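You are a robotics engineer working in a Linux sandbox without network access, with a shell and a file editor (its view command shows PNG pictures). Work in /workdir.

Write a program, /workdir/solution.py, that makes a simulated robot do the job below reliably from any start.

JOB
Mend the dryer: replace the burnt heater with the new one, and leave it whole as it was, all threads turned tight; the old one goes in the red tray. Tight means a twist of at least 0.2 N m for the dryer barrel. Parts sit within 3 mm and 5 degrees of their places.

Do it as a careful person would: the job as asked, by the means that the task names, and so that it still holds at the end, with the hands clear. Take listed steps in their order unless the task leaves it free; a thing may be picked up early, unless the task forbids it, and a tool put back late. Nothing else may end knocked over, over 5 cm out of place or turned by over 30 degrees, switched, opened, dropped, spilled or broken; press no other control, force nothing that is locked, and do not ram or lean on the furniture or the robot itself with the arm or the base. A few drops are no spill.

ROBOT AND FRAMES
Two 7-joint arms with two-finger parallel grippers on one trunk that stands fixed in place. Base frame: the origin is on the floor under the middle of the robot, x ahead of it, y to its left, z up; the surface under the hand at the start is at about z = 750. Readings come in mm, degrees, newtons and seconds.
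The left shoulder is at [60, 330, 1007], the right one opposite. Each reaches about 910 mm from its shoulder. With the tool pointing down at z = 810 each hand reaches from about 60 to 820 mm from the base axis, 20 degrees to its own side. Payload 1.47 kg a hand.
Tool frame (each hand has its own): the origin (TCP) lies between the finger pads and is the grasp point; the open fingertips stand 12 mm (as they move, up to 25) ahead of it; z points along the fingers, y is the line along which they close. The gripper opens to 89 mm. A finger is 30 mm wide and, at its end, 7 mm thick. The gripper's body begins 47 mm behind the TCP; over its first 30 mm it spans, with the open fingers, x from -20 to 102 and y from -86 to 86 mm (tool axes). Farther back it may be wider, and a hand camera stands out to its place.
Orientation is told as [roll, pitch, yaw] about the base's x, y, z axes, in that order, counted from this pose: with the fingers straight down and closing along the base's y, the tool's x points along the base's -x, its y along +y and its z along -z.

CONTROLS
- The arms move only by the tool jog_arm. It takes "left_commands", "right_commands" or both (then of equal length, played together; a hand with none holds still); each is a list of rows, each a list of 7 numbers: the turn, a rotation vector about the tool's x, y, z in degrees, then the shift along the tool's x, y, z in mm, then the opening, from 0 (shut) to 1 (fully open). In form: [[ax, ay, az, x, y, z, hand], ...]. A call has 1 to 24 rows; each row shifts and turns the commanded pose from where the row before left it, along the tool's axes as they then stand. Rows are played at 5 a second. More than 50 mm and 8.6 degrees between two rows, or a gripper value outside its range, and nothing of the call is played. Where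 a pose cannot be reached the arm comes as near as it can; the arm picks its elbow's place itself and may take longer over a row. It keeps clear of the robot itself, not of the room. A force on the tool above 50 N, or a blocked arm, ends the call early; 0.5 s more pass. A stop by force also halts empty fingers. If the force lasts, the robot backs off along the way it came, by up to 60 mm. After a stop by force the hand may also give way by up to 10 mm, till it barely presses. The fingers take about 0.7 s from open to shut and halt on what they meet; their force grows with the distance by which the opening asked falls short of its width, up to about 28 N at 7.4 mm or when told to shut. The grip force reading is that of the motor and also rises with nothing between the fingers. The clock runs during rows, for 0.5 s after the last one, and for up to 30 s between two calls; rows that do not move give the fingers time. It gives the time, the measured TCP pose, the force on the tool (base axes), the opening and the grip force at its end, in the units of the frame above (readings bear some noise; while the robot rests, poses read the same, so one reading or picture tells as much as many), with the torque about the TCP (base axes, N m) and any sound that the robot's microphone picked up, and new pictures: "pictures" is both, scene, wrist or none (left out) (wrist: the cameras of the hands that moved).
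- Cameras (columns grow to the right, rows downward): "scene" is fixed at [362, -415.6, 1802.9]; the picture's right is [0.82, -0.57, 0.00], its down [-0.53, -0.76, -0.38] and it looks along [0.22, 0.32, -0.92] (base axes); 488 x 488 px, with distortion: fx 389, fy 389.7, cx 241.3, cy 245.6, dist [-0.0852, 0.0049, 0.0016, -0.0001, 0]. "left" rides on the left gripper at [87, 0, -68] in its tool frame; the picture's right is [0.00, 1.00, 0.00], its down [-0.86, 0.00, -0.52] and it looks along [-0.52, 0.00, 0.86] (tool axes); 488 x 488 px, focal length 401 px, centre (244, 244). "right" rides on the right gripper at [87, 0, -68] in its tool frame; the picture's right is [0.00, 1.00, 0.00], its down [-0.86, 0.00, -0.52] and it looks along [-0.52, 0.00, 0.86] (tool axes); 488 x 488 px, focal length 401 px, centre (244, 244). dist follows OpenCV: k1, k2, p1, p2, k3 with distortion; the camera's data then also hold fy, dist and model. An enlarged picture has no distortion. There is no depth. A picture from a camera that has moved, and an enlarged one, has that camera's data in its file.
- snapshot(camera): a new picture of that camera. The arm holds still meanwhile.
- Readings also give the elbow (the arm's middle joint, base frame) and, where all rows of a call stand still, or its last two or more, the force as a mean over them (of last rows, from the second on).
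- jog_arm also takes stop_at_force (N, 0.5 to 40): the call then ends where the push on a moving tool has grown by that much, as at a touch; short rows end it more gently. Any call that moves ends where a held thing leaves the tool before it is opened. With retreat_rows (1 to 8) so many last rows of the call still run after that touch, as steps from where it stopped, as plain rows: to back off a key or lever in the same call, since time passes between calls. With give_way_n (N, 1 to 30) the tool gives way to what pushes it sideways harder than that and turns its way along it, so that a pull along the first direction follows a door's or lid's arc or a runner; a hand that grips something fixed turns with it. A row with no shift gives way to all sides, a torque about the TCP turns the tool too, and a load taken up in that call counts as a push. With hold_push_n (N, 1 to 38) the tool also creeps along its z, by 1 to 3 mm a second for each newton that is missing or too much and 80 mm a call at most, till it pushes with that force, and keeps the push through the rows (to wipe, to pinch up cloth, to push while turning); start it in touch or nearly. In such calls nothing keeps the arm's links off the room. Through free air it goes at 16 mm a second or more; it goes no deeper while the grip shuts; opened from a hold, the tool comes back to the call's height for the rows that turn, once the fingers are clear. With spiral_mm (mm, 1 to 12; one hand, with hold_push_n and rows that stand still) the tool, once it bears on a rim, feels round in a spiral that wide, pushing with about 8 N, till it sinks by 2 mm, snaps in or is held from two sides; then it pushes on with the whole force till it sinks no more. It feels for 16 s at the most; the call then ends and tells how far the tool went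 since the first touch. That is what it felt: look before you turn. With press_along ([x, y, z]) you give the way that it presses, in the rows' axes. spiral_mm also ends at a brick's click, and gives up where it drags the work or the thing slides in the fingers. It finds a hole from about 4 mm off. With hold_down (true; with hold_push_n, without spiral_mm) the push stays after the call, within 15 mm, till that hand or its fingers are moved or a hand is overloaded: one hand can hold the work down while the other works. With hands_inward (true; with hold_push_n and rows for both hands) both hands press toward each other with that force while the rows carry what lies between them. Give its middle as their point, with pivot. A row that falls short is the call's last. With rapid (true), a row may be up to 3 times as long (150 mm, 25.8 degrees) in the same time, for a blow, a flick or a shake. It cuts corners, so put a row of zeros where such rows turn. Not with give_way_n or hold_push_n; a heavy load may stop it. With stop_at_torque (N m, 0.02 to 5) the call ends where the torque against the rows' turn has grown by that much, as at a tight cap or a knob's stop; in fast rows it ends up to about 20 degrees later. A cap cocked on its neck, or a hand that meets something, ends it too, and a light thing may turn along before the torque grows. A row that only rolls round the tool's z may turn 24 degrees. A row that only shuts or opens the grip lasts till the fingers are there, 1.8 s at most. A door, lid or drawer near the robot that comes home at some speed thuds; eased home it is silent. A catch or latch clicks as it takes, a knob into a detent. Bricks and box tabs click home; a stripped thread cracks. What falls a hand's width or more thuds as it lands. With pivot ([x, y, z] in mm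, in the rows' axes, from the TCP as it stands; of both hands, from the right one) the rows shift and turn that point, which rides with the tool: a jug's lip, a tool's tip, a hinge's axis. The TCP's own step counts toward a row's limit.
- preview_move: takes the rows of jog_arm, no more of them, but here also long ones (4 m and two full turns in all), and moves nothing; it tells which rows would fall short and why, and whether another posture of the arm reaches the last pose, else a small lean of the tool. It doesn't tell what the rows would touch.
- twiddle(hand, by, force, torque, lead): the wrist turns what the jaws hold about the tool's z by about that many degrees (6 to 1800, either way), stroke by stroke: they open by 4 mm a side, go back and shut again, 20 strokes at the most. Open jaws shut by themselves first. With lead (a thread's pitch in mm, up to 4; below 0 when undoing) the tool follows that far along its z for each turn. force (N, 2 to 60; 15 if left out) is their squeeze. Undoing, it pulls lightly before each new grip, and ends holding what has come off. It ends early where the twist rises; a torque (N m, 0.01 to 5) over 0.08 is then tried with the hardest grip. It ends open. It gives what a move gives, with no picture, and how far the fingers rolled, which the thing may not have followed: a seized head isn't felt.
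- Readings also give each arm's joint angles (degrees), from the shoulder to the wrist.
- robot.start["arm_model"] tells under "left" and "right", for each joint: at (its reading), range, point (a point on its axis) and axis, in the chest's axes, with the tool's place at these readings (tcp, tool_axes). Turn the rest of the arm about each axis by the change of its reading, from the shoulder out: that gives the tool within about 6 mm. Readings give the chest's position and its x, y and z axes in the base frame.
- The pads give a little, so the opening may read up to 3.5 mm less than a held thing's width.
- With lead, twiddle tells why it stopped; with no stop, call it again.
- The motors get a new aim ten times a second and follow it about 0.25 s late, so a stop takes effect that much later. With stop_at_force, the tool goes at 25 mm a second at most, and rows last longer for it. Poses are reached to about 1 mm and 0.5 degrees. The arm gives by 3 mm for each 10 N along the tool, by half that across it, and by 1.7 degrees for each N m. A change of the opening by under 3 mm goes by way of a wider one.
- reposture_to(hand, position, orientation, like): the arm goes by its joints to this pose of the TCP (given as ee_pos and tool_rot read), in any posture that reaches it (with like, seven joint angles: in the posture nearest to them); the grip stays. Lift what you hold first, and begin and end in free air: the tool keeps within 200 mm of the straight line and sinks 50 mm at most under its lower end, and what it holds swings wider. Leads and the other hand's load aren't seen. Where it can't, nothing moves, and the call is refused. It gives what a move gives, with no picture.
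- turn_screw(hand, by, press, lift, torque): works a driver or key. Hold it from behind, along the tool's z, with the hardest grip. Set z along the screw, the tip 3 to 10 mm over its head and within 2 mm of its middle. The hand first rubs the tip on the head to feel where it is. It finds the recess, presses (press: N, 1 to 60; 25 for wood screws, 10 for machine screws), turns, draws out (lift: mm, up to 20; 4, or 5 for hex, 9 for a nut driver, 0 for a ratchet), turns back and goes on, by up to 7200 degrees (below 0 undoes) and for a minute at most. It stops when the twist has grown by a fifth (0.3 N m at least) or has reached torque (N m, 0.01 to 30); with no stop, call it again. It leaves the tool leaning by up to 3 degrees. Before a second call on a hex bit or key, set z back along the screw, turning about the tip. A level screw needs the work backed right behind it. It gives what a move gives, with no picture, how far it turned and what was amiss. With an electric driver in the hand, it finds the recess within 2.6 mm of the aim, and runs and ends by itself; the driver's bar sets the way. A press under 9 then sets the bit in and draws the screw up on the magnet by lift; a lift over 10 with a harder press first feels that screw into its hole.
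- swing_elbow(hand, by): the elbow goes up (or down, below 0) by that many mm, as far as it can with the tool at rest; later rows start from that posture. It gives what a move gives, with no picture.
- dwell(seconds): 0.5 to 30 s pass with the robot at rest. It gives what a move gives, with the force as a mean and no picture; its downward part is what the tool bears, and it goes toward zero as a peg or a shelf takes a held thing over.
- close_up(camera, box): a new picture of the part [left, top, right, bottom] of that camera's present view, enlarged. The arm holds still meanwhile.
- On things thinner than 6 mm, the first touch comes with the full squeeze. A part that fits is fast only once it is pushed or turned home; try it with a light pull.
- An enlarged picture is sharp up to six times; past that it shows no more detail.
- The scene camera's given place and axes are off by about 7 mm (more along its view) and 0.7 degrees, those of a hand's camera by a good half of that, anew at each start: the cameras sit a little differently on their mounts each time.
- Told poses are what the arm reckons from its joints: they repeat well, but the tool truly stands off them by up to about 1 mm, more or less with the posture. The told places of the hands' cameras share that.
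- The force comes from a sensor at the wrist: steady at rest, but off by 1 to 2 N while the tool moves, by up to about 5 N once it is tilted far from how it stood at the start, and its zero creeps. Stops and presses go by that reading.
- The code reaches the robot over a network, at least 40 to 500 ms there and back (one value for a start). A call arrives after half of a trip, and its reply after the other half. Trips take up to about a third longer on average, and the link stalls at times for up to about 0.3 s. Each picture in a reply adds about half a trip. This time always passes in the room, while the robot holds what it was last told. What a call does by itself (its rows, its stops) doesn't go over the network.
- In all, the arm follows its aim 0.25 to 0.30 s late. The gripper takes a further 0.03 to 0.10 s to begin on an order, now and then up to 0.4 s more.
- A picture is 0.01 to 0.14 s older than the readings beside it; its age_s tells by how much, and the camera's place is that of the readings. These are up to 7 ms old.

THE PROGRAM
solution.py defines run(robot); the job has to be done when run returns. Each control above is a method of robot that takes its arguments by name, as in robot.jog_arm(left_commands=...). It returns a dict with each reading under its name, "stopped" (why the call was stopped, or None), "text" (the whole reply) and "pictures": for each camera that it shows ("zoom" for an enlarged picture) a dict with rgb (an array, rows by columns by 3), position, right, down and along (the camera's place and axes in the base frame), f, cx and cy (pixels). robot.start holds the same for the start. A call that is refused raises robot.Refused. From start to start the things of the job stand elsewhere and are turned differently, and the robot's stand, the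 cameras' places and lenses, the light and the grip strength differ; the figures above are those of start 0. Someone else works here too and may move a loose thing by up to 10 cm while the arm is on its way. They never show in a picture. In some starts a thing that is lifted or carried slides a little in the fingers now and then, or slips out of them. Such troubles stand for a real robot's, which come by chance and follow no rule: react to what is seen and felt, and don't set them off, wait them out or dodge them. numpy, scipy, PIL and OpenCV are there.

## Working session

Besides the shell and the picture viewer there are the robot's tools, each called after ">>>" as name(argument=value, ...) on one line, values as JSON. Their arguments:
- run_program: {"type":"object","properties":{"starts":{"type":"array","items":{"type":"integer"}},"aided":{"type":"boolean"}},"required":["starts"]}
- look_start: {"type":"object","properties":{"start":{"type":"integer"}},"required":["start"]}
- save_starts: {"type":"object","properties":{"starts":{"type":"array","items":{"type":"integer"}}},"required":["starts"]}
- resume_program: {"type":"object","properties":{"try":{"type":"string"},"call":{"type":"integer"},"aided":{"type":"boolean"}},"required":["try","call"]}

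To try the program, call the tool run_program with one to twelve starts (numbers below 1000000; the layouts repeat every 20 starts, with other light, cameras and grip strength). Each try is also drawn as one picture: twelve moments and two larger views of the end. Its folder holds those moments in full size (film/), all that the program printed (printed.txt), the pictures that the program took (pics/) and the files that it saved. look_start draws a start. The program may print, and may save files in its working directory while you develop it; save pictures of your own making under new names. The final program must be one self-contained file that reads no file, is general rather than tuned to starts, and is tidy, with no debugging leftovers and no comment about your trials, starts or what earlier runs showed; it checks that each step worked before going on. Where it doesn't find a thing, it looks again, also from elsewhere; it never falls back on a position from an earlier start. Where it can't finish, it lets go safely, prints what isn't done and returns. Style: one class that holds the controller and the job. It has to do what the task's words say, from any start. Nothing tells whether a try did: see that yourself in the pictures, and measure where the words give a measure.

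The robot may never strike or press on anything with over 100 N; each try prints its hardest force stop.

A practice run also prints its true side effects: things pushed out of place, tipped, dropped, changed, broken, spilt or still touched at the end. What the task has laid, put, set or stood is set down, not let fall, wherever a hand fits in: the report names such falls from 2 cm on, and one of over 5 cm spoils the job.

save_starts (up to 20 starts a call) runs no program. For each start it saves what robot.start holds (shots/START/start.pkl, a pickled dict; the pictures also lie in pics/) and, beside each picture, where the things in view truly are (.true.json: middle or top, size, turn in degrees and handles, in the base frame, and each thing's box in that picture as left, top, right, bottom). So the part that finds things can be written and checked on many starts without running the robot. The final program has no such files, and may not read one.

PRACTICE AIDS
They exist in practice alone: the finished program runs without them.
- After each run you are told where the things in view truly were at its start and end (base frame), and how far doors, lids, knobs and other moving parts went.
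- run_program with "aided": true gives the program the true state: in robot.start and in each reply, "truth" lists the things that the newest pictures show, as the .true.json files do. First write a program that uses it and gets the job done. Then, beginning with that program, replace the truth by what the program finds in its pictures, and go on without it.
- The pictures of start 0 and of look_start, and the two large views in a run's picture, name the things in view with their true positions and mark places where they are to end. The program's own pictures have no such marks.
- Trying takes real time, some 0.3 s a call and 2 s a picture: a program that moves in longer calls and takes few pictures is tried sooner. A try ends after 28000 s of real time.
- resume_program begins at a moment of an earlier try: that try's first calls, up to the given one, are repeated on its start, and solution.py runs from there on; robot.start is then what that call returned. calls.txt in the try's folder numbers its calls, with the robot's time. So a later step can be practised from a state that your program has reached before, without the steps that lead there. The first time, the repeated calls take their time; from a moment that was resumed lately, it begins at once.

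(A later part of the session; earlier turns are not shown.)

```bash
cd /workdir/dev; cat vis.py
```

```text
import cv2
import numpy as np
from scipy.spatial.transform import Rotation
from types import SimpleNamespace

DESK = 750.0
SIZE = 488
OPEN = 89.0
REACHES = (2.0, 1.5, 1.0, 0.6, 0.4, 0.3)


# ---------------------------------------------------------------- geometry

def pose(position=(0, 0, 0), turn=(0, 0, 0)):
    """4 x 4 pose from a position (mm) and a rotation vector (degrees)."""
    matrix = np.eye(4)
    matrix[:3, :3] = Rotation.from_rotvec(turn, degrees=True).as_matrix()
    matrix[:3, 3] = position
    return matrix


def upright(position, yaw=0.0):
    return pose(position, (0, 0, yaw))


def shifted(matrix, by):
    return pose(by) @ matrix


def apply(matrix, points):
    return np.asarray(points, float) @ matrix[:3, :3].T + matrix[:3, 3]


def turn_of(matrix):
    return Rotation.from_matrix(matrix[:3, :3]).as_rotvec(degrees=True)


def yaw_of(matrix):
    return np.degrees(np.arctan2(matrix[1, 0] - matrix[0, 1], matrix[0, 0] + matrix[1, 1]))


def tilt_of(matrix):
    return np.degrees(np.arccos(np.clip(matrix[2, 2], -1, 1)))


def wrap(angle, period):
    return (angle + period / 2) % period - period / 2


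def apart(first, second):
    """Level distance between two poses."""
    return np.linalg.norm(first[:2, 3] - second[:2, 3])


def unit(vectors):
    return vectors / np.maximum(np.linalg.norm(vectors, axis=-1, keepdims=True), 1e-9)


def polar(radius, degrees, z):
    angle = np.radians(degrees)
    return np.stack(np.broadcast_arrays(radius * np.cos(angle), radius * np.sin(angle), z), -1)


# ------------------------------------------------------------------ vision

def make_shape(name, profile=(), rings=(), edges=(), ridges=(), period=None, bare=(), key=None, **facts):
    """A thing as the cameras see it; z runs up its axis from its foot.

    profile: (r, z) of its outside as a solid of revolution; rings: (r, z) of
    circular edges; edges: straight edges; ridges: thin bright lines; period:
    the turn after which it looks the same (None if round); bare: profile
    segments that hide things but have no clean outline; key: the shape of its
    top, which looks much the same when it leans.
    """
    return SimpleNamespace(name=name, profile=np.array(profile, float).reshape(-1, 2), rings=rings,
                           edges=edges, ridges=ridges, period=period, bare=bare, key=key,
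                           radius=max([r for r, _ in [*profile, *rings]], default=90.0),
                           height=max([z for _, z in [*profile, *rings]] + [end[2] for _, end in [*edges, *ridges]]),
                           **facts)


def hull(shape, where, margin=0.0):
    """Points on the two rims of a cylinder round a shape."""
    rims = [polar(shape.radius + margin, np.arange(0, 360, 20), z) for z in (-margin / 2, shape.height + margin / 2)]
    return apply(where, np.concatenate(rims))


def middle_of(shape, where):
    return apply(where, (0, 0, shape.height / 2))


def lying(shape):
    """The pose of a part that lies on its side on the desk."""
    shoulder = shape.profile[shape.profile[:, 1] > shape.height / 2, 0].max()
    return pose((0, 0, DESK + shape.radius), (0, 90 + np.degrees((shape.radius - shoulder) / shape.height), 0))


def lies(where):
    return tilt_of(where) > 45


def told_camera(picture):
    axes = np.column_stack([picture["right"], picture["down"], picture["along"]])
    return pose(picture["position"], turn_of(axes))


def make_view(picture, mount, hand, opening):
    """A hand camera's picture with all that is needed to project into it."""
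    told = told_camera(picture)
    rgb = cv2.GaussianBlur(np.asarray(picture["rgb"], np.float32), (0, 0), 1.0)
    rgb *= 110.0 / max(np.percentile(rgb, 80), 20.0)
    return SimpleNamespace(rgb=rgb, told=told, camera=told @ mount, hand=hand, opening=opening, blockers=[],
                           f=picture["f"], centre=np.array([picture["cx"], picture["cy"]]) - 0.5)


def project(view, points, camera=None):
    """Pixels and depths of base-frame points."""
    camera = view.camera if camera is None else camera
    local = (points - camera[:3, 3]) @ camera[:3, :3]
    depth = np.maximum(local[..., 2], 1.0)
    return view.centre + view.f * local[..., :2] / depth[..., None], depth


def onto_plane(view, pixels, z):
    """Where the rays through these pixels meet the level plane at height z."""
    flat = (np.asarray(pixels, float) - view.centre) / view.f
    rays = np.concatenate([flat, np.ones_like(flat[..., :1])], -1) @ view.camera[:3, :3].T
    return view.camera[:3, 3] + rays * ((z - view.camera[2, 3]) / rays[..., 2:])


def inside_solid(shape, points):
    if not len(shape.profile):
        return np.zeros(points.shape[:-1], bool)
    radius = np.interp(points[..., 2], shape.profile[:, 1], shape.profile[:, 0], left=0, right=0)
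    return np.hypot(points[..., 0], points[..., 1]) < radius - 0.1


def in_sight(view, points):
    """Which points lie in the picture and not behind the fingers or a blocker."""
    pixels, depth = project(view, points)
    seen = (depth > 20) & np.all((pixels > 4) & (pixels < SIZE - 5), -1)
    eye = view.camera[:3, 3]
    reach = np.minimum(np.linalg.norm(points - eye, axis=1), 220.0)[:, None] * np.linspace(0.3, 1, 40)
    rays = eye + unit(points - eye)[:, None] * reach[..., None]
    for shape, where in view.blockers:
        seen &= ~inside_solid(shape, apply(np.linalg.inv(where), rays) * [0.97, 0.97, 1]).any(1)
    local = apply(np.linalg.inv(view.hand), rays)
    side = np.abs(local[..., 1]) - view.opening / 2
    tips = 14 + 13 * np.sqrt(max(0.0, 1 - (view.opening / OPEN) ** 2))
    finger = (np.abs(local[..., 0]) < 17) & (side > -0.5) & (side < 30) & (local[..., 2] > -tips)
    return seen & ~finger.any(1)


def outline(view, shape, where, spacing):
    """Visible points of a shape's edges.

    Gives their places and tangents in the shape's frame, which of them are
    ridges, and the share of the outline that nothing else hides.
    """
    eye = apply(np.linalg.inv(where), view.camera[:3, 3])
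    lines = [(a, b, False) for a, b in shape.edges] + [(a, b, True) for a, b in shape.ridges]
    for index, ((r0, z0), (r1, z1)) in enumerate(zip(shape.profile, shape.profile[1:])):
        if z1 - z0 > 2 and index not in shape.bare:
            cosine = (r0 + (r1 - r0) * (eye[2] - z0) / (z1 - z0)) / max(np.hypot(*eye[:2]), 1e-6)
            for side in (-1, 1) if abs(cosine) < 1 else ():
                angle = np.degrees(np.arctan2(eye[1], eye[0]) + side * np.arccos(cosine))
                lines.append((polar(r0, angle, z0), polar(r1, angle, z1), False))
    points, tangents, ridge = [], [], []
    for start, end, flag in lines:
        span = np.subtract(end, start)
        count = max(1, round(np.linalg.norm(span) / spacing))
        points.append(start + span * (np.arange(count)[:, None] + 0.5) / count)
        tangents.append(np.tile(unit(span), (count, 1)))
        ridge += [flag] * count
    for radius, z in shape.rings:
        angles = np.linspace(0, 360, round(2 * np.pi * radius / spacing), endpoint=False)
        points.append(polar(radius, angles, z))
        tangents.append(polar(1.0, angles + 90, 0.0))
        ridge += [False] * len(angles)
    points, tangents, ridge = np.concatenate(points), np.concatenate(tangents), np.array(ridge)
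    rays = points[:, None] + unit(eye - points)[:, None] * np.geomspace(1.0, 130.0, 24)[:, None]
    facing = ~inside_solid(shape, rays).any(1)
    seen = facing & in_sight(view, apply(where, points))
    return points[seen], tangents[seen], ridge[seen], seen.sum() / max(facing.sum(), 1)


def image_lines(view, where, points, tangents):
    """Pixels, unit normals and pixels per mm of outline points."""
    pixels, depth = project(view, apply(where, points))
    along = unit(project(view, apply(where, points + 0.1 * tangents))[0] - pixels)
    return pixels, along[:, ::-1] * [1, -1], view.f / depth


def sample(image, pixels):
    grid = np.asarray(pixels, np.float32)
    return cv2.remap(image, grid[..., 0], grid[..., 1], cv2.INTER_LINEAR, borderMode=cv2.BORDER_REPLICATE)


def find_edges(view, pixels, normals, ridge, scale, reach):
    """For each point, the offset (px) along its normal of the likeliest edge, and that edge's strength."""
    sigma = np.maximum(reach * scale, 1.2)[:, None]
    half = int(min(2.5 * sigma.max(), 60)) + 6
    steps = np.arange(-half, half + 1, dtype=float)
    strip = pixels[:, None] + normals[:, None] * steps[:, None]
    sideways = (normals[:, ::-1] * [1, -1])[:, None] * 1.5
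    colour = sum(sample(view.rgb, strip + k * sideways) for k in (-1, 0, 1)) / 3
    response = np.linalg.norm(np.gradient(colour, axis=1), axis=2)
    if ridge.any():
        blue = colour[ridge, :, 2]
        width = max(0.5 * np.median(scale), 0.7)
        blue = cv2.GaussianBlur(blue, (2 * int(3 * width) + 1, 1), width)
        response[ridge] = np.maximum(-np.gradient(np.gradient(blue, axis=1), axis=1), 0) * 3 * width
    before, middle, after = response[:, :-2], response[:, 1:-1], response[:, 2:]
    strength = middle ** 2 / (middle ** 2 + 3.0 ** 2) * ((middle >= before) & (middle > after))
    merit = strength * middle ** 0.3 * np.exp(-0.5 * (steps[1:-1] / sigma) ** 2)
    best = np.arange(len(pixels)), merit.argmax(1)
    bend = np.minimum(before[best] - 2 * middle[best] + after[best], -1e-6)
    return steps[1:-1][best[1]] + np.clip(0.5 * (before[best] - after[best]) / bend, -1, 1), strength[best]


def moved(where, change, pivot=0.0):
    """The pose shifted by change[:3] and turned by change[3:] (base axes) about a point on its axis."""
    point = apply(where, (0, 0, pivot))
    return pose(point + change[:3], change[3:]) @ pose(-point) @ where


def fit(views, shape, where, freedom, reaches=REACHES, visible=0.8, mount=None):
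    """Draw a shape's pose onto the edges in the views.

    freedom: how far each of x, y, z (mm) and the turns about them (degrees) may
    be off. With a mount, the camera's seat on the hand is fitted as well.
    Returns shape, pose, support (share of the outline that lies on edges) and mount.
    """
    spread = np.concatenate([freedom, [3, 3, 3, 0.4, 0.4, 0.4] if mount is not None else np.zeros(6)])
    free = np.flatnonzero(spread)
    state = np.zeros(12)

    def camera(view, values):
        return view.camera if mount is None else view.told @ mount @ pose(values[6:9], values[9:])

    for reach in reaches:
        now, matches, shares = moved(where, state[:6]), [], []
        for view in views:
            seen = SimpleNamespace(**{**vars(view), "camera": camera(view, state)})
            points, tangents, ridge, share = outline(seen, shape, now, 1.5)
            shares.append(share)
            if len(points):
                pixels, normals, scale = image_lines(seen, now, points, tangents)
                offset, strength = find_edges(seen, pixels, normals, ridge, scale, reach)
                matches.append((view, points, pixels + normals * offset[:, None], normals, scale, strength))
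        if sum(len(match[1]) for match in matches) < 20:
            return SimpleNamespace(shape=shape, pose=where, support=0.0, mount=mount)

        def misses(values):
            at = moved(where, values[:6])
            return np.concatenate([((project(view, apply(at, points), camera(view, values))[0] - edge) * normals).sum(1) / scale
                                   for view, points, edge, normals, scale, _ in matches])

        strength = np.concatenate([match[5] for match in matches])
        pixel = 1 / np.concatenate([match[4] for match in matches])
        for _ in range(3):
            miss = misses(state)
            slope = np.column_stack([(misses(state + 0.01 * np.eye(12)[k]) - miss) / 0.01 for k in free])
            weight = 6.0 * strength / (1 + (miss / np.maximum(0.7 * reach, 0.5 * pixel)) ** 2) ** 2
            prior = 1 / spread[free] ** 2
            state[free] -= np.linalg.solve(slope.T @ (slope * weight[:, None]) + np.diag(prior),
                                           slope.T @ (weight * miss) + prior * state[free])
    support = np.mean(strength * (np.abs(misses(state)) < np.maximum(0.4, pixel))) * min(1.0, np.mean(shares) / visible)
    return SimpleNamespace(shape=shape, pose=moved(where, state[:6]), support=float(support),
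                           mount=None if mount is None else mount @ pose(state[6:9], state[9:]))


def direction_field(view, blur):
    """Edge directions as doubled-angle vectors; their length nears 1 on any clear edge."""
    gx, gy = (cv2.Sobel(view.rgb, cv2.CV_32F, *order) / 8 for order in ((1, 0), (0, 1)))
    xx, yy, xy = (cv2.GaussianBlur(product.sum(2), (0, 0), 0.8) for product in (gx * gx, gy * gy, gx * gy))
    field = np.dstack([xx - yy, 2 * xy]) / (xx + yy + 4.0 ** 2)[..., None]
    return cv2.GaussianBlur(field, (0, 0), blur)


def edge_scores(view, field, shape, where, poses, spacing=3.0):
    """How well each of the poses, all near `where`, lays the shape's outline on edges."""
    points, tangents = outline(view, shape, where, spacing)[:2]
    if len(points) < 20:
        return np.zeros(len(poses))
    normals = image_lines(view, where, points, tangents)[1]
    doubled = np.column_stack([normals[:, 0] ** 2 - normals[:, 1] ** 2, 2 * normals[:, 0] * normals[:, 1]])
    pixels = project(view, np.einsum("kij,nj->kni", poses[:, :3, :3], points) + poses[:, None, :3, 3])[0]
    return (sample(field, pixels) * doubled).sum((1, 2)) / np.sqrt(len(points)) * np.sqrt(spacing)


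def sweep(view, shape, around, span, count, turns=(0.0,), grain=1.2):
    """The likeliest poses of a shape moved level by up to `span` mm from `around` and turned by `turns`."""
    scale = view.f / max(project(view, middle_of(shape, around))[1], 100.0)
    step = max(grain / scale, grain / 1.5)
    field = direction_field(view, 0.65 * step * scale)
    blocks = int(np.ceil(span / (12 * step)))
    width = 2.0 * span / blocks
    ticks = np.arange(-width / 2, width / 2, step)
    grid = np.stack(np.meshgrid(ticks, ticks, [0.0]), -1).reshape(-1, 3)
    found = []
    for i, j in np.ndindex(blocks, blocks):
        block = shifted(around, [(i + 0.5) * width - span, (j + 0.5) * width - span, 0])
        pixel = project(view, middle_of(shape, block))[0]
        for turn in turns if blocks == 1 or np.all(np.abs(pixel - SIZE / 2) < 0.55 * SIZE) else ():
            where = moved(block, np.array([0, 0, 0, 0, 0, turn]), shape.height / 2)
            poses = np.repeat(where[None], len(grid), 0)
            poses[:, :3, 3] += grid
            scores = edge_scores(view, field, shape, where, poses)
            found.append((scores.max(), poses[scores.argmax()]))
    best = []
    for _, where in sorted(found, key=lambda item: -item[0]):
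        if len(best) < count and all(np.abs(where - other).max() > 3 * step for other in best):
            best.append(where)
    return best


def best_of(view, shape, poses, count=1):
    """Of these poses, those whose outline lies best on edges."""
    scale = view.f / max(project(view, poses[0][:3, 3])[1], 100.0)
    field = direction_field(view, max(0.7 * scale, 0.8))
    return sorted(poses, key=lambda where: -edge_scores(view, field, shape, where, where[None])[0])[:count]


def steps_of(period, step):
    return np.arange(0, period, step) - period / 2 if period else (0.0,)


def likeliest(fits):
    return max(fits, key=lambda found: found.support, default=SimpleNamespace(pose=np.eye(4), support=0.0))


def best_fit(view, shape, starts, freedom, reaches=REACHES, visible=0.8):
    return likeliest(fit([view], shape, where, freedom, reaches, visible) for where in starts)


def best_spin(view, shape, where):
    """The pose, turned about its own axis to where the shape fits best."""
    return best_of(view, shape, [where @ upright((0, 0, 0), turn) for turn in steps_of(shape.period, 4)])[0]


def find_standing(view, shape, guess, span):
    """Fit a shape that stands upright within `span` mm of the guess."""
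    around = upright(guess[:3, 3], yaw_of(guess))
    if shape.period == 180:
        starts = [best_spin(view, shape, where) for where in sweep(view, shape.key, around, span, 3)]
    else:
        starts = sweep(view, shape.key if shape.ridges else shape, around, span, 3, steps_of(shape.period, 6))
    return best_fit(view, shape, starts, [3, 3, 2, 0, 0, 4 if shape.period else 0])


def find_leaning(view, shape, guess, span):
    """Fit a part that stands near the guess, perhaps with one side on something."""
    key, spin = shape.key, 4 if shape.period else 0
    around = upright(apply(guess, (0, 0, shape.height)) - (0, 0, shape.height), yaw_of(guess))
    tops = sweep(view, key, around, span, 3, steps_of(key.period, 6))
    top = best_fit(view, key, tops, [3, 3, 3, 0, 0, spin if key.period else 0], (1.0, 0.6, 0.4))
    if not top.support:
        return top
    top = top.pose if key.period else best_spin(view, shape, top.pose)
    ray = unit(apply(top, (0, 0, shape.height)) - view.camera[:3, 3])
    leans = [(a, b) for a in range(-21, 22, 3) for b in range(-21, 22, 3) if np.hypot(a, b) < 22]
    poses = [moved(top, np.array([*(ray * depth), a, b, 0]), shape.height) for a, b in leans for depth in (-4, 0, 4)]
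    starts = best_of(view, shape, poses, 5) + [shifted(top, ray * depth) for depth in (-4, 0, 4)]
    freedom, reaches = [3, 3, 4, 5, 5, spin], (1.5, 1.0, 1.0, 0.6, 0.4, 0.3)
    found = best_fit(view, shape, starts + sweep(view, shape, guess, span, 2), freedom, reaches)
    return likeliest([found, fit([view], shape, best_spin(view, shape, found.pose), freedom, reaches)])


def find_lying(view, shape, guess, span):
    """Fit a part that lies on its side near the guess, with either end foremost."""
    starts = []
    for spin in steps_of(shape.period, 15):
        for end in (0, 180):
            starts += sweep(view, shape, guess @ upright((0, 0, 0), spin), span, 2, end + np.arange(-12, 13, 6))
    return best_fit(view, shape, best_of(view, shape, starts, 5) if starts else [], [3, 3, 3, 4, 4, 5])


def find_near(view, shape, guess, span, loose):
    """Fit a shape near the guess; a loose part may lean, or stand on something low."""
    if lies(guess):
        return find_lying(view, shape, guess, span)
    found = find_standing(view, shape, guess, span)
    if loose and (found.support < 0.75 or shape.ridges):
        leaning = find_leaning(view, shape, guess, span)
        if leaning.support > found.support + 0.03:
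            return leaning
    return found


def find_held(view, shape, guess):
    """Fit a part in the fingers, where it may have slid along them or swung about the pads."""
    shape = SLEEVE if shape is SHIELD else shape
    scale = view.f / project(view, guess[:3, 3])[1]
    field = direction_field(view, max(0.7 * scale, 0.8))
    in_hand, found = np.linalg.inv(view.hand) @ guess, []
    for swing in range(-15, 16, 3):
        for slide in range(-18, 48, 6):
            around = view.hand @ pose((0, 0, -slide)) @ pose(turn=(0, swing, 0)) @ in_hand
            offsets = np.stack(np.meshgrid(np.arange(-5, 5.1), [-1, 0, 1], np.arange(-3, 3.0)), -1).reshape(-1, 3)
            poses = np.repeat(around[None], len(offsets), 0)
            poses[:, :3, 3] += offsets @ view.hand[:3, :3].T
            scores = edge_scores(view, field, shape, around, poses)
            found.append((scores.max(), poses[scores.argmax()]))
    starts = [where for _, where in sorted(found, key=lambda item: -item[0])[:3]]
    if shape.period == 60:
        starts += [best_spin(view, shape, where) for where in (guess, starts[0])]
    freedom, reaches = [3, 3, 3, 3, 3, 3 if shape.period == 60 else 0], (1.0, 0.8, 0.6, 0.4, 0.3)
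    kept, slid = (best_fit(view, shape, poses, freedom, reaches, 0.3) for poses in ([guess], starts))
    return slid if slid.support > kept.support + 0.06 else kept


def colour_maps(view):
    """How red and how coppery each pixel is, both from 0 to about 1."""
    red, green, blue = np.moveaxis(view.rgb, 2, 0)
    total = red + green + blue + 30
    return (red - 2 * green + blue) / total, np.minimum(red - green, 3 * (green - blue) - (red - green) / 2) / total


def copper_spots(view, count):
    """Desk positions of the most coppery spots of a heater's size."""
    scale = view.f / (view.camera[2, 3] - DESK) * 0.85
    copper = colour_maps(view)[1]
    busy = np.linalg.norm(direction_field(view, 0.5), axis=2)
    spots = cv2.GaussianBlur(np.maximum(copper - np.median(copper), 0) * busy, (0, 0), 9 * scale)
    places = []
    for _ in range(count):
        pixel = cv2.minMaxLoc(spots)[3]
        places.append(onto_plane(view, pixel, DESK + 30) - [0, 0, 30])
        cv2.circle(spots, pixel, int(45 * scale), -1.0, -1)
    return places


def find_tray(view):
    """Fit the tray to the red patches that are most nearly of its size."""
    mask = cv2.morphologyEx((colour_maps(view)[0] > 0.16).astype(np.uint8), cv2.MORPH_OPEN, np.ones((3, 3)))
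    patches = []
    for contour in cv2.findContours(mask, cv2.RETR_EXTERNAL, cv2.CHAIN_APPROX_NONE)[0]:
        corners = onto_plane(view, contour[:, 0], DESK + 22)[:, :2].astype(np.float32)
        centre, (length, width), angle = cv2.minAreaRect(corners)
        if length < width:
            length, width, angle = width, length, angle + 90
        if width > 50:
            patches.append((abs(length - 142) + abs(width - 114), upright([*centre, DESK], angle)))
    starts = [where for _, where in sorted(patches, key=lambda item: item[0])[:2]]
    return best_fit(view, TRAY, starts, [5, 5, 0, 0, 0, 5], (5, 4, 3, 2, 1, 0.6))


def rough_poses(view, shape, attitude):
    """The likeliest places of a part in a wide view, given its height and whether it stands or lies."""
    def placed(point):
        return shifted(attitude, (point - middle_of(shape, attitude)) * [1, 1, 0])

    turns = np.arange(0, 360, 10) if lies(attitude) else steps_of(shape.period if shape.period == 60 else None, 10)
    if shape is not HEATER:
        centre = onto_plane(view, view.centre + (0, -40), attitude[2, 3])
        return sweep(view, shape, placed(centre), 320, 5, turns, 2.2)
    if lies(attitude):
        return [where for spot in copper_spots(view, 3) for where in sweep(view, shape, placed(spot), 24, 2, turns)]
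    return [placed(spot) for spot in copper_spots(view, 5)]


def flange_is_down(view, seat):
    """Whether the burnt heater's dark flange lies on the light neck of the dryer."""
    toward = view.camera[:3, 3] - seat
    angles = np.degrees(np.arctan2(toward[1], toward[0])) + np.arange(-30, 31, 5)
    flange, neck = (sample(view.rgb, project(view, seat + polar(r, angles, z))[0][None]).mean()
                    for r, z in ((23.5, 2.5), (24.5, -5)))
    return flange < 0.42 * neck


def clutter(view, spots, radius):
    """For each desk spot, the share of the disc round it that is not plain, visible desk."""
    light = np.log(view.rgb + 5)
    change = light - np.median(light[SIZE // 8:SIZE * 5 // 8].reshape(-1, 3), 0)
    tint = np.ptp(change, axis=2)
    foreign = (tint > 0.35) | (np.abs(change.mean(2)) > 0.7) | (np.linalg.norm(direction_field(view, 1.0), axis=2) > 0.45)
    disc = np.concatenate([polar(r, np.linspace(0, 360, int(r), endpoint=False), 0) for r in np.arange(4, radius, 4)])
    shares = []
    for spot in spots:
        points = spot + disc
        seen = in_sight(view, points[::7]).all()
        shares.append(sample(foreign.astype(np.float32), project(view, points)[0][None]).mean() if seen else 1.0)
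    return np.array(shares)


def closed(corners):
    return list(zip(corners, np.roll(corners, -1, 0)))


def rim(half_length, half_width, z, corner=15):
    """The straight sides of a rectangle with round corners."""
    return ([((corner - half_length, s * half_width, z), (half_length - corner, s * half_width, z)) for s in (-1, 1)]
            + [((s * half_length, corner - half_width, z), (s * half_length, half_width - corner, z)) for s in (-1, 1)])


def bars(z):
    return [((4.6 * bar + side, -9, z), (4.6 * bar + side, 9, z)) for bar in range(-2, 3) for side in (-1.07, 1.07)]


def top_rings(*rings):
    return make_shape("top", rings=rings)


# A part's facts: the height of its foot on the dryer, how far above its foot it is held, and its width there.
BARREL = make_shape("barrel", [(28.6, 0), (28.6, 82), (27.7, 82.01), (27.7, 95.5), (21.05, 116)],
                    rings=[(28.55, 0), (28.55, 82.2), (21.05, 116), (17.9, 116)],
                    key=top_rings((21.05, 116), (17.9, 116)), seat=DESK + 54, hold=76, width=57)
# The heat shield with the grille on it, without it, as it shows in the fingers, and the grille alone.
SHIELD = make_shape("heat shield", [(23.6, 0), (23.6, 54.6), (23.4, 54.61), (23.4, 64.7)],
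                    rings=[(23.6, 0), (23.5, 54.6), (23.4, 64.7), (17, 64.7)], edges=bars(65), period=180,
                    key=top_rings((23.4, 64.7), (17, 64.7)), seat=DESK + 67, hold=32, width=47)
TUBE = make_shape("heat shield", [(23.6, 0), (23.6, 54.8)], rings=[(23.6, 0), (23.6, 54.8), (20.6, 54.8)],
                  key=top_rings((23.6, 54.8), (20.6, 54.8)), seat=DESK + 67, hold=32, width=47)
SLEEVE = make_shape("heat shield", SHIELD.profile, rings=[(23.6, 0), (23.5, 54.6)], bare=(2,))
GRILLE = make_shape("grille", [(20.2, 0), (20.2, 5.8), (23.4, 5.81), (23.4, 15.9)],
                    rings=[(23.4, 5.8), (23.4, 15.9), (17, 15.9)], edges=bars(16.2), period=180, bare=(0,),
                    key=top_rings((23.4, 15.9), (17, 15.9)), seat=DESK + 116, hold=30, width=47)
STAR = [(polar(3, a, 48), polar(18.5, a, 48)) for a in range(0, 360, 60)]
FINS = [(polar(19, a, 12), polar(19, a, 47)) for a in range(0, 360, 60)]
HEATER = make_shape("new heater", [(23.5, 0), (23.5, 3), (19.8, 3.01), (19.8, 10), (18, 10.01), (18, 47.9)],
                    rings=[(23.5, 0), (23.5, 3), (19.8, 3), (19.8, 10)], ridges=STAR + FINS, period=60, bare=(2, 4),
                    key=make_shape("top", ridges=STAR, period=60), seat=DESK + 64, hold=37, width=38)
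BURNT = make_shape("burnt heater", HEATER.profile, rings=[(23.5, 0)], edges=STAR + FINS, period=60, bare=(2, 4),
                   key=make_shape("top", edges=STAR, period=60), seat=DESK + 64, hold=37, width=38)
BODY = make_shape("dryer body", [(33, -45), (33, -17), (24.5, -10), (24.5, -0.01), (9, 0), (9, 12), (7, 14)],
                  rings=[(9, 12), (7, 14)], period=36, bare=(0, 1, 2, 5), seat=DESK + 64,
                  edges=[edge for a in range(0, 360, 36)
                         for edge in closed(polar(16, a, 0) + polar(3.6, np.arange(0, 360, 30), 0))])
TRAY = make_shape("red tray", edges=rim(70, 55, 30) + rim(67, 52, 30), period=180)
JIG = make_shape("jig", edges=closed([(-60, -60, 8), (150, -60, 8), (150, 60, 8), (-60, 60, 8)]), period=360)
```

```bash
cd /workdir/dev; sed -n 236,362p job.py
```

```text
            whole = SimpleNamespace(camera=camera, f=lens["f"], centre=np.array([lens["cx"], lens["cy"]]))
            pixels = np.clip(project(whole, points)[0], 0, SIZE)
            side = int(np.clip(np.ptp(pixels, axis=0).max(), SIZE / 5, SIZE))
            left, top = np.clip((pixels.min(0) + pixels.max(0) - side) / 2, 0, SIZE - side).astype(int).tolist()
            box = [left, top, left + side, top + side]
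        picture = self.robot.close_up(camera=hand, box=box)["pictures"]["zoom"]
        opening = self.held[hand].width if self.held[hand] else self.now[f"{hand}_gripper_width"]
        return make_view(picture, self.mount[hand], told_camera(picture) @ self.camera_to_hand[hand], opening)

    def overviews(self, hand, centre):
        """Wide views from high over the desk: of a spot, then of what lies around it."""
        for x, y in ((0, 0), (-110, 0), (60, 170), (60, -170), (-110, 170), (-110, -170), (0, 330), (0, -330)):
            place = (max(centre[0] + x - 90, 280), centre[1] + y - SIDE[hand] * 35, DESK + 340)
            viewpoint = self.within_reach(hand, self.work_pose(hand, place))
            if SIDE[hand] * viewpoint[1, 3] > -160:
                self.travel(hand, viewpoint)
                if not self.held[hand] and self.opening[hand] < OPEN:
                    self.set_fingers(hand, OPEN)
                yield self.look(hand)

    def make_out(self, hand, shape, guesses, span, loose):
        """The best fit of a part, in any of its forms, near one of the guesses."""
        view = self.look(hand, np.concatenate([hull(shape, guess, span + 5) for guess in guesses]))
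        forms = (SHIELD, TUBE) if shape.name == SHIELD.name else (shape,)
        return likeliest(find_near(view, form, guess, span, loose) for form in forms for guess in guesses)

    def inspect(self, hand, shape, guess, loose):
        """Measure a part from close above, from several sides if need be; None if it is not near the guess."""
        fits = []
        for winding in (0, 40, 120, 200):
            place = [*middle_of(shape, guess)[:2], hull(shape, guess)[:, 2].max() + 45]
            self.travel(hand, self.within_reach(hand, self.work_pose(hand, place, WORK_WINDING + winding)))
            found = self.make_out(hand, shape, [guess], 16, loose)
            if found.support < 0.45 and not fits:
                return None
            misses = np.linalg.norm([middle_of(shape, where) for where in [guess] + [other.pose for other in fits]]
                                    - middle_of(shape, found.pose), axis=1)
            if (found.support > 0.68 and misses[0] < 8) or (found.support > 0.55 and (misses[1:] < 2.5).any()):
                return found
            fits.append(found)
            guess = likeliest(fits).pose
        return None

    def sightings(self, hand, shape, centre):
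        """Look round from high up for a part: on the dryer, standing on the desk, or lying there."""
        others = [middle_of(thing.shape, thing.pose) for name, thing in self.things.items() if name != shape.name]
        for wide in self.overviews(hand, centre):
            below = max(hull(thing.shape, thing.pose)[:, 2].max() for name, thing in self.things.items()
                        if name != shape.name and self.on_dryer(thing.pose))
            perches = [upright([*self.axis, z]) for z in np.arange(shape.seat, below + 6, 6)]
            for attitude in (None, upright((0, 0, DESK + 3)), lying(shape)):
                if attitude is None:
                    groups = [perches] if in_sight(wide, hull(shape, perches[0])).all() else []
                else:
                    groups = [[where] for where in rough_poses(wide, shape, attitude)
                              if np.linalg.norm(others - middle_of(shape, where), axis=1).min() > 25]
                if groups and apart(wide.hand, self.hand_pose(hand)) + abs(wide.hand[2, 3] - self.hand_pose(hand)[2, 3]) > 5:
                    self.travel(hand, wide.hand)
                fits = [self.make_out(hand, shape, guesses, 24, attitude is not None) for guesses in groups]
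                yield from sorted((found for found in fits if found.support > 0.55), key=lambda found: -found.support)

    def locate(self, hand, shape):
        """Measure a part where it was last seen; if it is not there, look for it."""
        known = self.things[shape.name]
        found = self.inspect(hand, known.shape, known.pose, not self.seated(known, 3.0)) if known.sure else None
        if found is None:
            inspected = (self.inspect(hand, rough.shape, rough.pose, True)
                         for rough in self.sightings(hand, known.shape, known.pose[:3, 3]))
            found = next(filter(None, inspected), None)
        if found is None:
            raise RuntimeError(f"the {shape.name} is nowhere to be seen")
        self.note(found.shape, found.pose)
        if found.shape is SHIELD:
            self.things.pop(GRILLE.name, None)
        if found.shape is TUBE and GRILLE.name not in self.things:
            self.note(GRILLE, upright([*found.pose[:2, 3], DESK]), sure=False)
        return found

    def locate_tray(self, hand, centre):
        for wide in self.overviews(hand, centre):
            found = find_tray(wide)
            if found.support > 0.6:
                self.tray = found.pose
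                return
        raise RuntimeError("the red tray is nowhere to be seen")

    def calibrate(self, hand, shape, guess):
        """Find how the camera truly sits on the hand, from views all round a shape on the dryer."""
        views, places = [], []
        for above, winding in ((110, 0), (40, 0), (40, 105), (40, 210)):
            low = self.work_pose(hand, guess[:3, 3] + (0, 0, shape.height + 40), WORK_WINDING + winding)
            goal = self.raised(hand, low, shape.seat + shape.height + above)
            if winding:
                self.roll(hand, SIDE[hand] * 105)
            self.travel(hand, goal)
            view = self.look(hand, hull(shape, guess, 25))
            found = likeliest(find_standing(view, shape, shifted(guess, (0, 0, dz)), 20) for dz in (-12, -4, 4, 12))
            if found.support < 0.45:
                raise LookupError(f"the {hand} camera does not make out the {shape.name}")
            views.append(view)
            places.append(found.pose[:3, 3] - (0, 0, shape.seat))
            if len(views) == 1:
                guess = shifted(found.pose, (0, 0, shape.seat - found.pose[2, 3]))
        slopes = np.vstack([np.hstack([-view.told[:3, :3], np.eye(3)[:, :2]]) for view in views])
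        rough = np.linalg.lstsq(slopes, np.concatenate(places), rcond=None)[0]
        found = fit(views, shape, upright([*rough[3:], shape.seat], yaw_of(guess)),
                    [2, 2, 0, 0, 0, 2 if shape.period else 0], mount=self.mount[hand] @ pose(rough[:3]))
        if found.support < 0.55:
            raise LookupError(f"the {hand} camera's views of the {shape.name} do not agree")
        self.mount[hand] = found.mount
        self.axis = found.pose[:2, 3]

    def check_grasp(self, hand):
        """Measure anew how the held part sits in the fingers; gives its pose."""
        shape, guess = self.held[hand], self.held_pose(hand)
        view = self.look(hand, hull(shape, shifted(guess, (0, 0, -8)), 12))
        found = find_held(view, shape, guess)
        grasp = np.linalg.inv(view.hand) @ found.pose
        if found.support < 0.5 or (shape is SHIELD and -grasp[2, 3] > shape.height):
            self.note_fallen(hand)
            raise LookupError(f"the {shape.name} is not safe in the fingers")
        self.grasp[hand] = grasp
        return found.pose

    # ------------------------------------------------------------ planning

    def clearance(self, where, shape):
```

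```bash
cd /workdir/dev; cat hook.py; cat sm.py; cat lg.sh; cat lv.py; cat ik.py; ls ../runs | tail -30
```

```text
# ======== development logging (not part of the final program)
import sys as _sys, pickle as _pk, traceback as _tb, functools as _ft, time as _time, os as _os, inspect as _insp
_L=open('log.txt','w'); _S=SimpleNamespace(depth=0,n=0,truth={},job=None,view=None,stack=[],fired=0)
try: _START=int(_os.getcwd().split('start')[-1])
except Exception: _START=-1
np.set_printoptions(precision=1,suppress=True,linewidth=200)
def _log(*a): print(' '*_S.depth+' '.join(str(x) for x in a),file=_L,flush=True)
def _f(x):
    if isinstance(x,np.ndarray) and x.shape==(4,4): return '<%s %s>'%(' '.join('%.1f'%v for v in x[:3,3]),' '.join('%.1f'%v for v in [*turn_of(x@upright((0,0,0),-yaw_of(x)))[:2],yaw_of(x)]))
    if isinstance(x,SimpleNamespace):
        if hasattr(x,'support'): return '%s %s sup %.2f'%(_f(getattr(x,'shape',None)),_f(x.pose),x.support)
        if hasattr(x,'sure'): return '%s %s'%(_f(x.shape),_f(x.pose))
        return 'tube' if x is TUBE else 'sleeve' if x is SLEEVE else getattr(x,'name','view')
    if isinstance(x,float): return '%.2f'%x
    if isinstance(x,list): return '[%d]'%len(x)
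    if isinstance(x,tuple): return '('+' '.join(_f(v) for v in x)+')'
    return str(x)[:60].replace('\n','')
# faults: start = 900000 + 1000*code + n ; code -> (part, step on the stack, method on the stack, nth jog in it)
_FAULTS={1:('barrel','take_off','carry_over',2),2:('heat shield','take_off','carry_over',2),3:('burnt heater','discard_burnt_heater','carry_over',2),
 4:('new heater','install','carry_over',1),5:('heat shield','install','carry_over',1),6:('barrel','install','carry_over',1),
 7:('new heater','install','carry_over',2),8:('heat shield','install','carry_over',2),9:('barrel','install','carry_over',2),
 10:('barrel','take_off','carry_over',1),11:('heat shield','take_off','carry_over',1),12:('burnt heater','discard_burnt_heater','carry_over',1),
 13:('new heater','install','carry_over',3),14:('heat shield','install','carry_over',3),15:('barrel','install','carry_over',3)}
_FAULT=_FAULTS.get((_START-900000)//1000) if _START>=900000 else None
class _R:
    def __init__(s,r): s._r=r; s.start=r.start; s.Refused=r.Refused; s.calls=0; s.k=0
    def __getattr__(s,n):
        fn=getattr(s._r,n)
        def call(**kw):
            if n=='jog_arm':
                h='left' if 'left_commands' in kw else 'right'; held=_S.job.held[h]
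                if _FAULT and not _S.fired and held and held.name==_FAULT[0] and _FAULT[1] in _S.stack and _FAULT[2] in _S.stack:
                    s.k+=1
                    if s.k==_FAULT[3]:
                        _S.fired=1; rows=[list(r) for r in kw[h+'_commands']]; m=int((len(rows)-2)*((_START%1000)//100)/10)
                        rows=rows[:m]+[r[:6]+[(held.width+12)/OPEN] for r in rows[m:m+3]]+rows[m+3:]
                        rows=(rows+[[0]*7]*5)[:24]; kw={**kw,h+'_commands':rows}; _log('#### FAULT at row',m)
            o=fn(**kw); s.calls+=1
            tr=o.get('truth')
            if tr and n in('close_up','snapshot'): _S.truth={t['name']:t for t in (tr['things'] if isinstance(tr,dict) else tr) if 'centre' in t}
            if n=='jog_arm':
                ex=[l[:140] for l in o['text'].split('\n') if not l.startswith(('left_','right_','chest','clock','truth','stopped in row')) and 'allow a turn' not in l and l.strip()]
                _log('.%d t%.0f %s n%d'%(s.calls,o['clock'],h[0],len(kw[h+'_commands'])),*o[h+'_ee_pos'],'|',*o[h+'_tool_rot'],'F',*o[h+'_force'],'M',*o[h+'_moment'],'w',o[h+'_gripper_width'],'J7',round(o[h+'_joint angles'][6]),'STOP '+o['stopped'][:90] if o['stopped'] else '',ex or '')
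            return o
        return call
_NAMES={'barrel':('dryer barrel',45),'heat shield':('heat shield',27.5),'new heater':('new heater',24),'burnt heater':('burnt heater',24),'grille':('front grille',8)}
def _wrapv(name):
    fn=globals()[name]
    def w(view,shape,*a,**k):
        _S.depth+=100; t0=_time.process_time()
        try: r=fn(view,shape,*a,**k)
        finally: _S.depth-=100
        e=''
        if _S.depth>=100: return r
        if shape.name in _NAMES and _NAMES[shape.name][0] in _S.truth:
            t=_S.truth[_NAMES[shape.name][0]]; e='err %s ttilt %s tyaw %s'%(apply(r.pose,(0,0,_NAMES[shape.name][1]))-t['centre'],t['tilt'],t['yaw'])
        _log('~',name,'v%d'%getattr(view,'n',-1),_f(r),e,'%.1fs'%(_time.process_time()-t0))
        _pk.dump((getattr(view,'n',-1),name,_f(shape),r.pose,r.support,a),_FITS); _FITS.flush()
        return r
    globals()[name]=w
_FITS=open('fits.pkl','wb'); _VIEWS=open('views.pkl','wb')
for _n in('find_standing','find_held','find_near'):
    if _n in globals(): _wrapv(_n)
_mv=make_view
def make_view(picture,mount,hand,opening):
    v=_mv(picture,mount,hand,opening); _S.n+=1; v.n=_S.n
    _pk.dump((_S.n,{**picture,'rgb':cv2.imencode('.png',picture['rgb'])[1]},mount,hand,opening,_S.truth),_VIEWS); _VIEWS.flush()
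    return v
_rp=rough_poses
def rough_poses(view,shape,attitude):
    t0=_time.process_time(); r=_rp(view,shape,attitude); _log('~ rough v%d'%view.n,_f(shape),'lying' if lies(attitude) else 'standing',*[np.round(middle_of(shape,x)[:2]) for x in r],'%.1fs'%(_time.process_time()-t0)); return r
def _wrap(name):
    fn=getattr(DryerMender,name)
    @_ft.wraps(fn)
    def w(self,*a,**k):
        _S.job=self
        _log('>',name,*map(_f,a),'call',self.robot.calls); _S.depth+=1; _S.stack.append(name)
        try: r=fn(self,*a,**k)
        except Exception as e: _S.depth-=1; _S.stack.pop(); _log('!',name,repr(e)); raise
        _S.depth-=1; _S.stack.pop()
        if name=='calibrate': _log('<',name,_f(self.mount[a[0]]),self.axis)
        elif r is not None and name not in('check_grasp','make_out','inspect'): _log('<',name,_f(r))
        if name=='check_grasp': _log('< grasp',_f(self.grasp[a[0]]))
        return r
    setattr(DryerMender,name,w)
for _n in('survey','find_dryer','take_off','discard_burnt_heater','fit_new_heater','bed_down','withdraw','install','tighten','unscrew','fit_on','feel_ledge','put_aside','set_down','carry_over','shed_burnt_heater','stand_up','pick','close_on','free_spot','check_grasp','calibrate','locate_tray','locate','inspect','note_fallen'):
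    if hasattr(DryerMender,_n): _wrap(_n)
def run(robot):
    t=_time.process_time(); _log(_os.getcwd(),'fault',_FAULT)
    try: DryerMender(_R(robot)).run()
    except Exception: _log(_tb.format_exc()); print('CRASH',_tb.format_exc()[-600:])
    _log('cpu',_time.process_time()-t)
"""summary of a run's logs: troubles, slides, fit supports"""
import sys,glob,re
for d in sorted(glob.glob(f'/workdir/runs/{sys.argv[1]}_start*'),key=lambda s:int(s.split('start')[1])):
    L=open(d+'/log.txt').read().split('\n'); out=[]; last=None; step=''; minsup={}
    for l in L:
        s=l.strip()
        if l.startswith('> '): step=' '.join(s.split()[1:2]+s.split()[3:-2])
        if s.startswith('> close_on'): last=None
        m=re.match(r'< grasp <(\S+) (\S+) (\S+) (\S+) (\S+)',s)
        if m:
            z=float(m[3])
            if last is not None and abs(z-last)>2.5: out.append(f'slide {last-z:.0f} [{step}]')
            last=z
        if s.startswith('####'): out.append('FAULT')
        if l.startswith('! '): out.append(f'[{step}] '+s.split('(',1)[1][:60])
        if s.startswith('> feel_ledge'): out.append('ledge')
        if s.startswith(('> stand_up','> put_aside')): out.append(s.split()[1])
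        if 'STOP' in s and 'grew by' not in s and 'grown by' not in s and 'changed by' not in s: out.append('STOP:'+s.split('STOP')[1][:70])
        m=re.match(r'~ find_held \S+ (.*) <.*sup (\S+)',s)
        if m: minsup[m[1][:4]]=min(minsup.get(m[1][:4],1),float(m[2]))
    t=[l for l in L if l.strip().startswith('.')][-1].split()[1]
    print(d.split('/')[-1],t,' '.join(f'{k}{v:.2f}' for k,v in minsup.items()),'|','; '.join(out))
#!/bin/bash
# lg.sh run pattern nlines : log from the first match on, without jogs
awk -v p="$2" '$0~p{f=1} f' /workdir/runs/$1/log.txt | grep -v "^ *\.[0-9]\|> check_grasp\|> inspect\|> carry\|> close_on\|> pick\|> locate\|> feel_ledge" | cut -c1-150 | head -${3:-30}
import pickle,sys,cv2,numpy as np
sys.path.insert(0,'/workdir/dev')
from dt import *
def views(d):
    V={}
    f=open(f'/workdir/runs/{d}/views.pkl','rb')
    while True:
        try: n,pic,mount,hand,op,T=pickle.load(f)
        except EOFError: break
        pic['rgb']=cv2.imdecode(pic['rgb'],1)
        v=make_view(pic,mount,hand,op); v.raw=pic['rgb']; v.T=T; v.n=n; v.pic=pic; v.mount=mount; V[n]=v
    return V
def fits(d):
    F=[]; f=open(f'/workdir/runs/{d}/fits.pkl','rb')
    while True:
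        try: F.append(pickle.load(f))
        except EOFError: return F
import vis
SH={s.name:s for s in vars(vis).values() if isinstance(s,SimpleNamespace) and hasattr(s,'rings') and s is not vis.TUBE and s is not vis.SLEEVE}; SH["tube"]=vis.TUBE; SH["sleeve"]=vis.SLEEVE
if __name__=='__main__':
    I=[]; raw='raw' in sys.argv; S=.75
    for arg in sys.argv[1:]:
        if ':' not in arg: continue
        d,ns=arg.split(':'); V=views(d); F=fits(d)
        for n in map(int,ns.split(',')):
            ff=sorted([f for f in F if f[0]==n and f[2] in SH],key=lambda f:-f[4])[:1]
            I.append(draw(V[n],[] if raw else [(SH[f[2]],f[3]) for f in ff],S=S,sp=2.5,text='%s v%d %s'%(d[9:],n,' '.join('%.2f'%f[4] for f in ff))))
    sheet(I,min(4,len(I)))
import pickle,numpy as np,sys
from vis import *
from scipy.optimize import least_squares
np.set_printoptions(precision=0,suppress=True,linewidth=200)
S=pickle.load(open('/workdir/shots/0/start.pkl','rb')); M=S['arm_model']['right']
lo,hi=np.array(M['range']).T
T0=np.eye(4); T0[:3,3]=M['tcp']; T0[:3,:3]=np.array(M['tool_axes']).T@np.diag([-1,1,-1])
def fk(q,pts=False):
    T=pose(S['chest position']); P=[]
    for p,a,d in zip(M['point'],M['axis'],np.array(q)-M['at']):
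        P.append(apply(T,p)); T=T@pose(p,np.array(a)*d)@pose(-np.array(p))
    return (T@T0,P) if pts else T@T0
def ik(G,like,w=np.array([1,1,1,1,1,.3,.2])):
    def r(q):
        T=fk(q); return np.concatenate([T[:3,3]-G[:3,3],turn_of(np.linalg.inv(G)@T)*5,0.01*w*(q-like)])
    s=least_squares(r,np.clip(like,lo+1,hi-1),bounds=(lo,hi)); return s.x,np.linalg.norm(s.fun[:6])
if __name__=='__main__':
    nom=np.array([57,-24,-20,118,-8,85,-140.])
    print('rest',ik(upright((400,-420,1080),-30),nom))
    for p in [(430,-85,850),(630,15,850),(430,115,850),(345,-480,800),(500,-435,800)]:
        for wd in (30,246): print(p,wd,*ik(upright(p,-wd),nom+[0,0,0,0,0,0,wd]))
    for wd in (135,110,90):
      for x,y in [(345,-250),(345,-450),(450,-170),(450,-400),(560,-250),(560,-450)]:
        out=[]; like=np.array([90,-60,-30,120,40,30,-40.])
        for z in (1030,790):
            q,e=ik(upright((x,y,z),-wd)@pose(turn=(0,70,0)),like); like=q
            out+=[q,'e%.0f'%e]
        print(wd,x,y,*out,'elbow',fk(q,1)[1][3])
015_start28
015_start29
015_start30
015_start36
015_start37
015_start39
016_start37
016_start39
017_start1
017_start27
017_start40
017_start42
017_start43
017_start44
017_start45
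017_start46
017_start48
017_start50
017_start56
017_start57
018_start901801
018_start902702
018_start903504
018_start904506
018_start905507
018_start906509
018_start907510
018_start908313
018_start910512
018_start911515
```

```bash
cd /workdir/dev; sed -n 360,420p job.py; python sm.py 018
```

```text
    # ------------------------------------------------------------ planning

    def clearance(self, where, shape):
        """Least distance from the obstacles of the gripper's lower corners, opened round a part."""
        half = shape.width / 2 + 12
        corners = [(x, side * (half + out), z) for x in (-15, 15) for side in (-1, 1) for out, z in ((8, -TIPS), (30, 15))]
        corners += [(x, y, 45) for x in (20, -20, -60, -102) for y in (-86, -43, 0, 43, 86)] + [(-125, 0, 50)]
        corners += [(45, y, z) for y in (-45, 0, 45) for z in (100, 150, 200, 250)]
        points, posts = apply(where, corners)[:, None], self.obstacles(shape)
        aside = np.linalg.norm(points[..., :2] - posts[:, :2], axis=2) - posts[:, 2]
        return np.maximum(aside, points[..., 2] - posts[:, 3]).min()

    def best_hand_pose(self, hand, shape, choices):
        """Of hand poses that all serve, the one best for the wrist, the reach and the things around."""
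        def cost(where):
            winding = self.winding(hand, where)
            room = np.inf if self.on_dryer(where) else self.clearance(where, shape)
            return (abs(winding - (180 if lies(where) else WORK_WINDING)) + 30 * max(-winding, winding - 275, 0)
                    + 20 * max(15 - room, 0) + 100 * max(self.overreach(hand, where), 0))
        return min(choices, key=cost)

    def free_spot(self, hand, shape):
        """A bare place on the desk, on the hand's own side of the dryer, to stand a part on."""
        wish = self.jig[:3, 3] + (-85, 250 * SIDE[hand], 0)
        posts = self.obstacles(BODY)
        spots = [wish + (x, y, 0) for x in range(-45, 121, 15) for y in range(-210, 211, 15)]
        spots = [spot for spot in spots
                 if (np.linalg.norm(spot[:2] - posts[:, :2], axis=1) - posts[:, 2]).min() > 55
                 and self.overreach(hand, upright(spot + (0, 0, 230))) < -15
                 and self.clearance(self.work_pose(hand, spot + (0, 0, shape.hold)), shape) > 22]
        for wide in self.overviews(hand, wish):
            if self.held[hand]:
                wide.blockers = [(self.held[hand], self.held_pose(hand))]
            shares = clutter(wide, spots, 62)
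            if len(spots) and shares.min() < 0.1:
                return min(zip(spots, shares), key=lambda item: np.linalg.norm(item[0] - wish) + 3000 * item[1])[0]
        raise RuntimeError("there is no free place on the desk")

    # ------------------------------------------------------------ handling

    def close_on(self, hand, thing, choices):
        """Lower the open hand over a part, to the best of these hand poses, and grip it."""
        shape, goal = thing.shape, self.best_hand_pose(hand, thing.shape, choices)
        way = hull(shape, thing.pose)[:, 2].max() + TIPS + 8 - goal[2, 3]
        self.travel(hand, goal @ pose((0, 0, way)))
        self.set_fingers(hand, shape.width + 24)
        found = None
        if not self.move(hand, goal @ pose((0, 0, 3)), 4.0, touch=4):
            self.settle(hand, goal)
            found = find_held(self.look(hand, hull(shape, thing.pose, 12)), shape, thing.pose)
        if not found or found.support < 0.5 or np.linalg.norm(found.pose[:3, 3] - thing.pose[:3, 3]) > 5:
            self.rise(hand, way + 15)
            raise LookupError(f"the {shape.name} is not between the fingers")
        self.grip(hand, shape, found.pose)

    def pick(self, hand, thing):
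        """Grip a part from above and lift it clear of what it stands on."""
        if lies(thing.pose):
            thing = self.stand_up(hand, thing)
        shape, on_dryer = thing.shape, self.on_dryer(thing.pose)
        if shape is BARREL and on_dryer and thing.pose[2, 3] < BARREL.seat + THREAD_RISE + 3:
018_start901801 t11  | [survey] 'the right arm fell short of its goal')
018_start902702 t558 barr0.82 slee0.87 tube0.87 | FAULT; [take_off heat shield] 'the heat shield left the fingers'); stand_up; [take_off heat shield] 'the heat shield is not between the fingers'); stand_up; [take_off heat shield] 'the right arm fell short of its goal'); put_aside
018_start903504 t627 barr0.79 slee0.84 burn0.53 new 0.76 | FAULT; [discard_burnt_heater] 'the burnt heater left the fingers'); slide 3 [discard_burnt_heater]
018_start904506 t826 barr0.79 slee0.77 burn0.71 new 0.74 | slide 8 [discard_burnt_heater]; FAULT; [fit_new_heater] 'the new heater left the fingers'); ledge; ledge
018_start905507 t1489 barr0.84 slee0.82 burn0.91 new 0.81 | FAULT; [install heat shield] 'the heat shield left the fingers')
018_start906509 t646 barr0.81 slee0.83 burn0.80 new 0.77 | FAULT; [install barrel] 'the barrel left the fingers'); stand_up; [install barrel] 'the right arm fell short of its goal'); put_aside
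018_start907510 t504 barr0.80 slee0.92 burn0.84 new 0.70 | FAULT; [fit_new_heater] 'the new heater left the fingers'); stand_up; [fit_new_heater] 'the left arm fell short of its goal'); put_aside
018_start908313 t945 barr0.88 slee0.84 burn0.83 new 0.81 | FAULT; [install heat shield] 'the heat shield left the fingers'); STOP: stopped in row 7 (right hand): the force on the tool passed its limit; [install heat shield] 'the right arm was stopped on its way'); STOP: stopped in row 6 (right hand): the force on the tool passed its limit; [install heat shield] 'the right arm was stopped on its way'); STOP: stopped in row 7 (right hand): the force on the tool passed its limit; [install heat shield] 'the right arm was stopped on its way')
018_start910512 t651 barr0.77 slee0.81 burn0.73 new 0.80 | FAULT; [take_off barrel] 'the barrel left the fingers'); slide 5 [install barrel]; ledge; ledge; ledge
018_start911515 t579 barr0.85 slee0.83 burn0.88 new 0.81 | FAULT; [take_off heat shield] 'the heat shield left the fingers'); ledge; ledge
```

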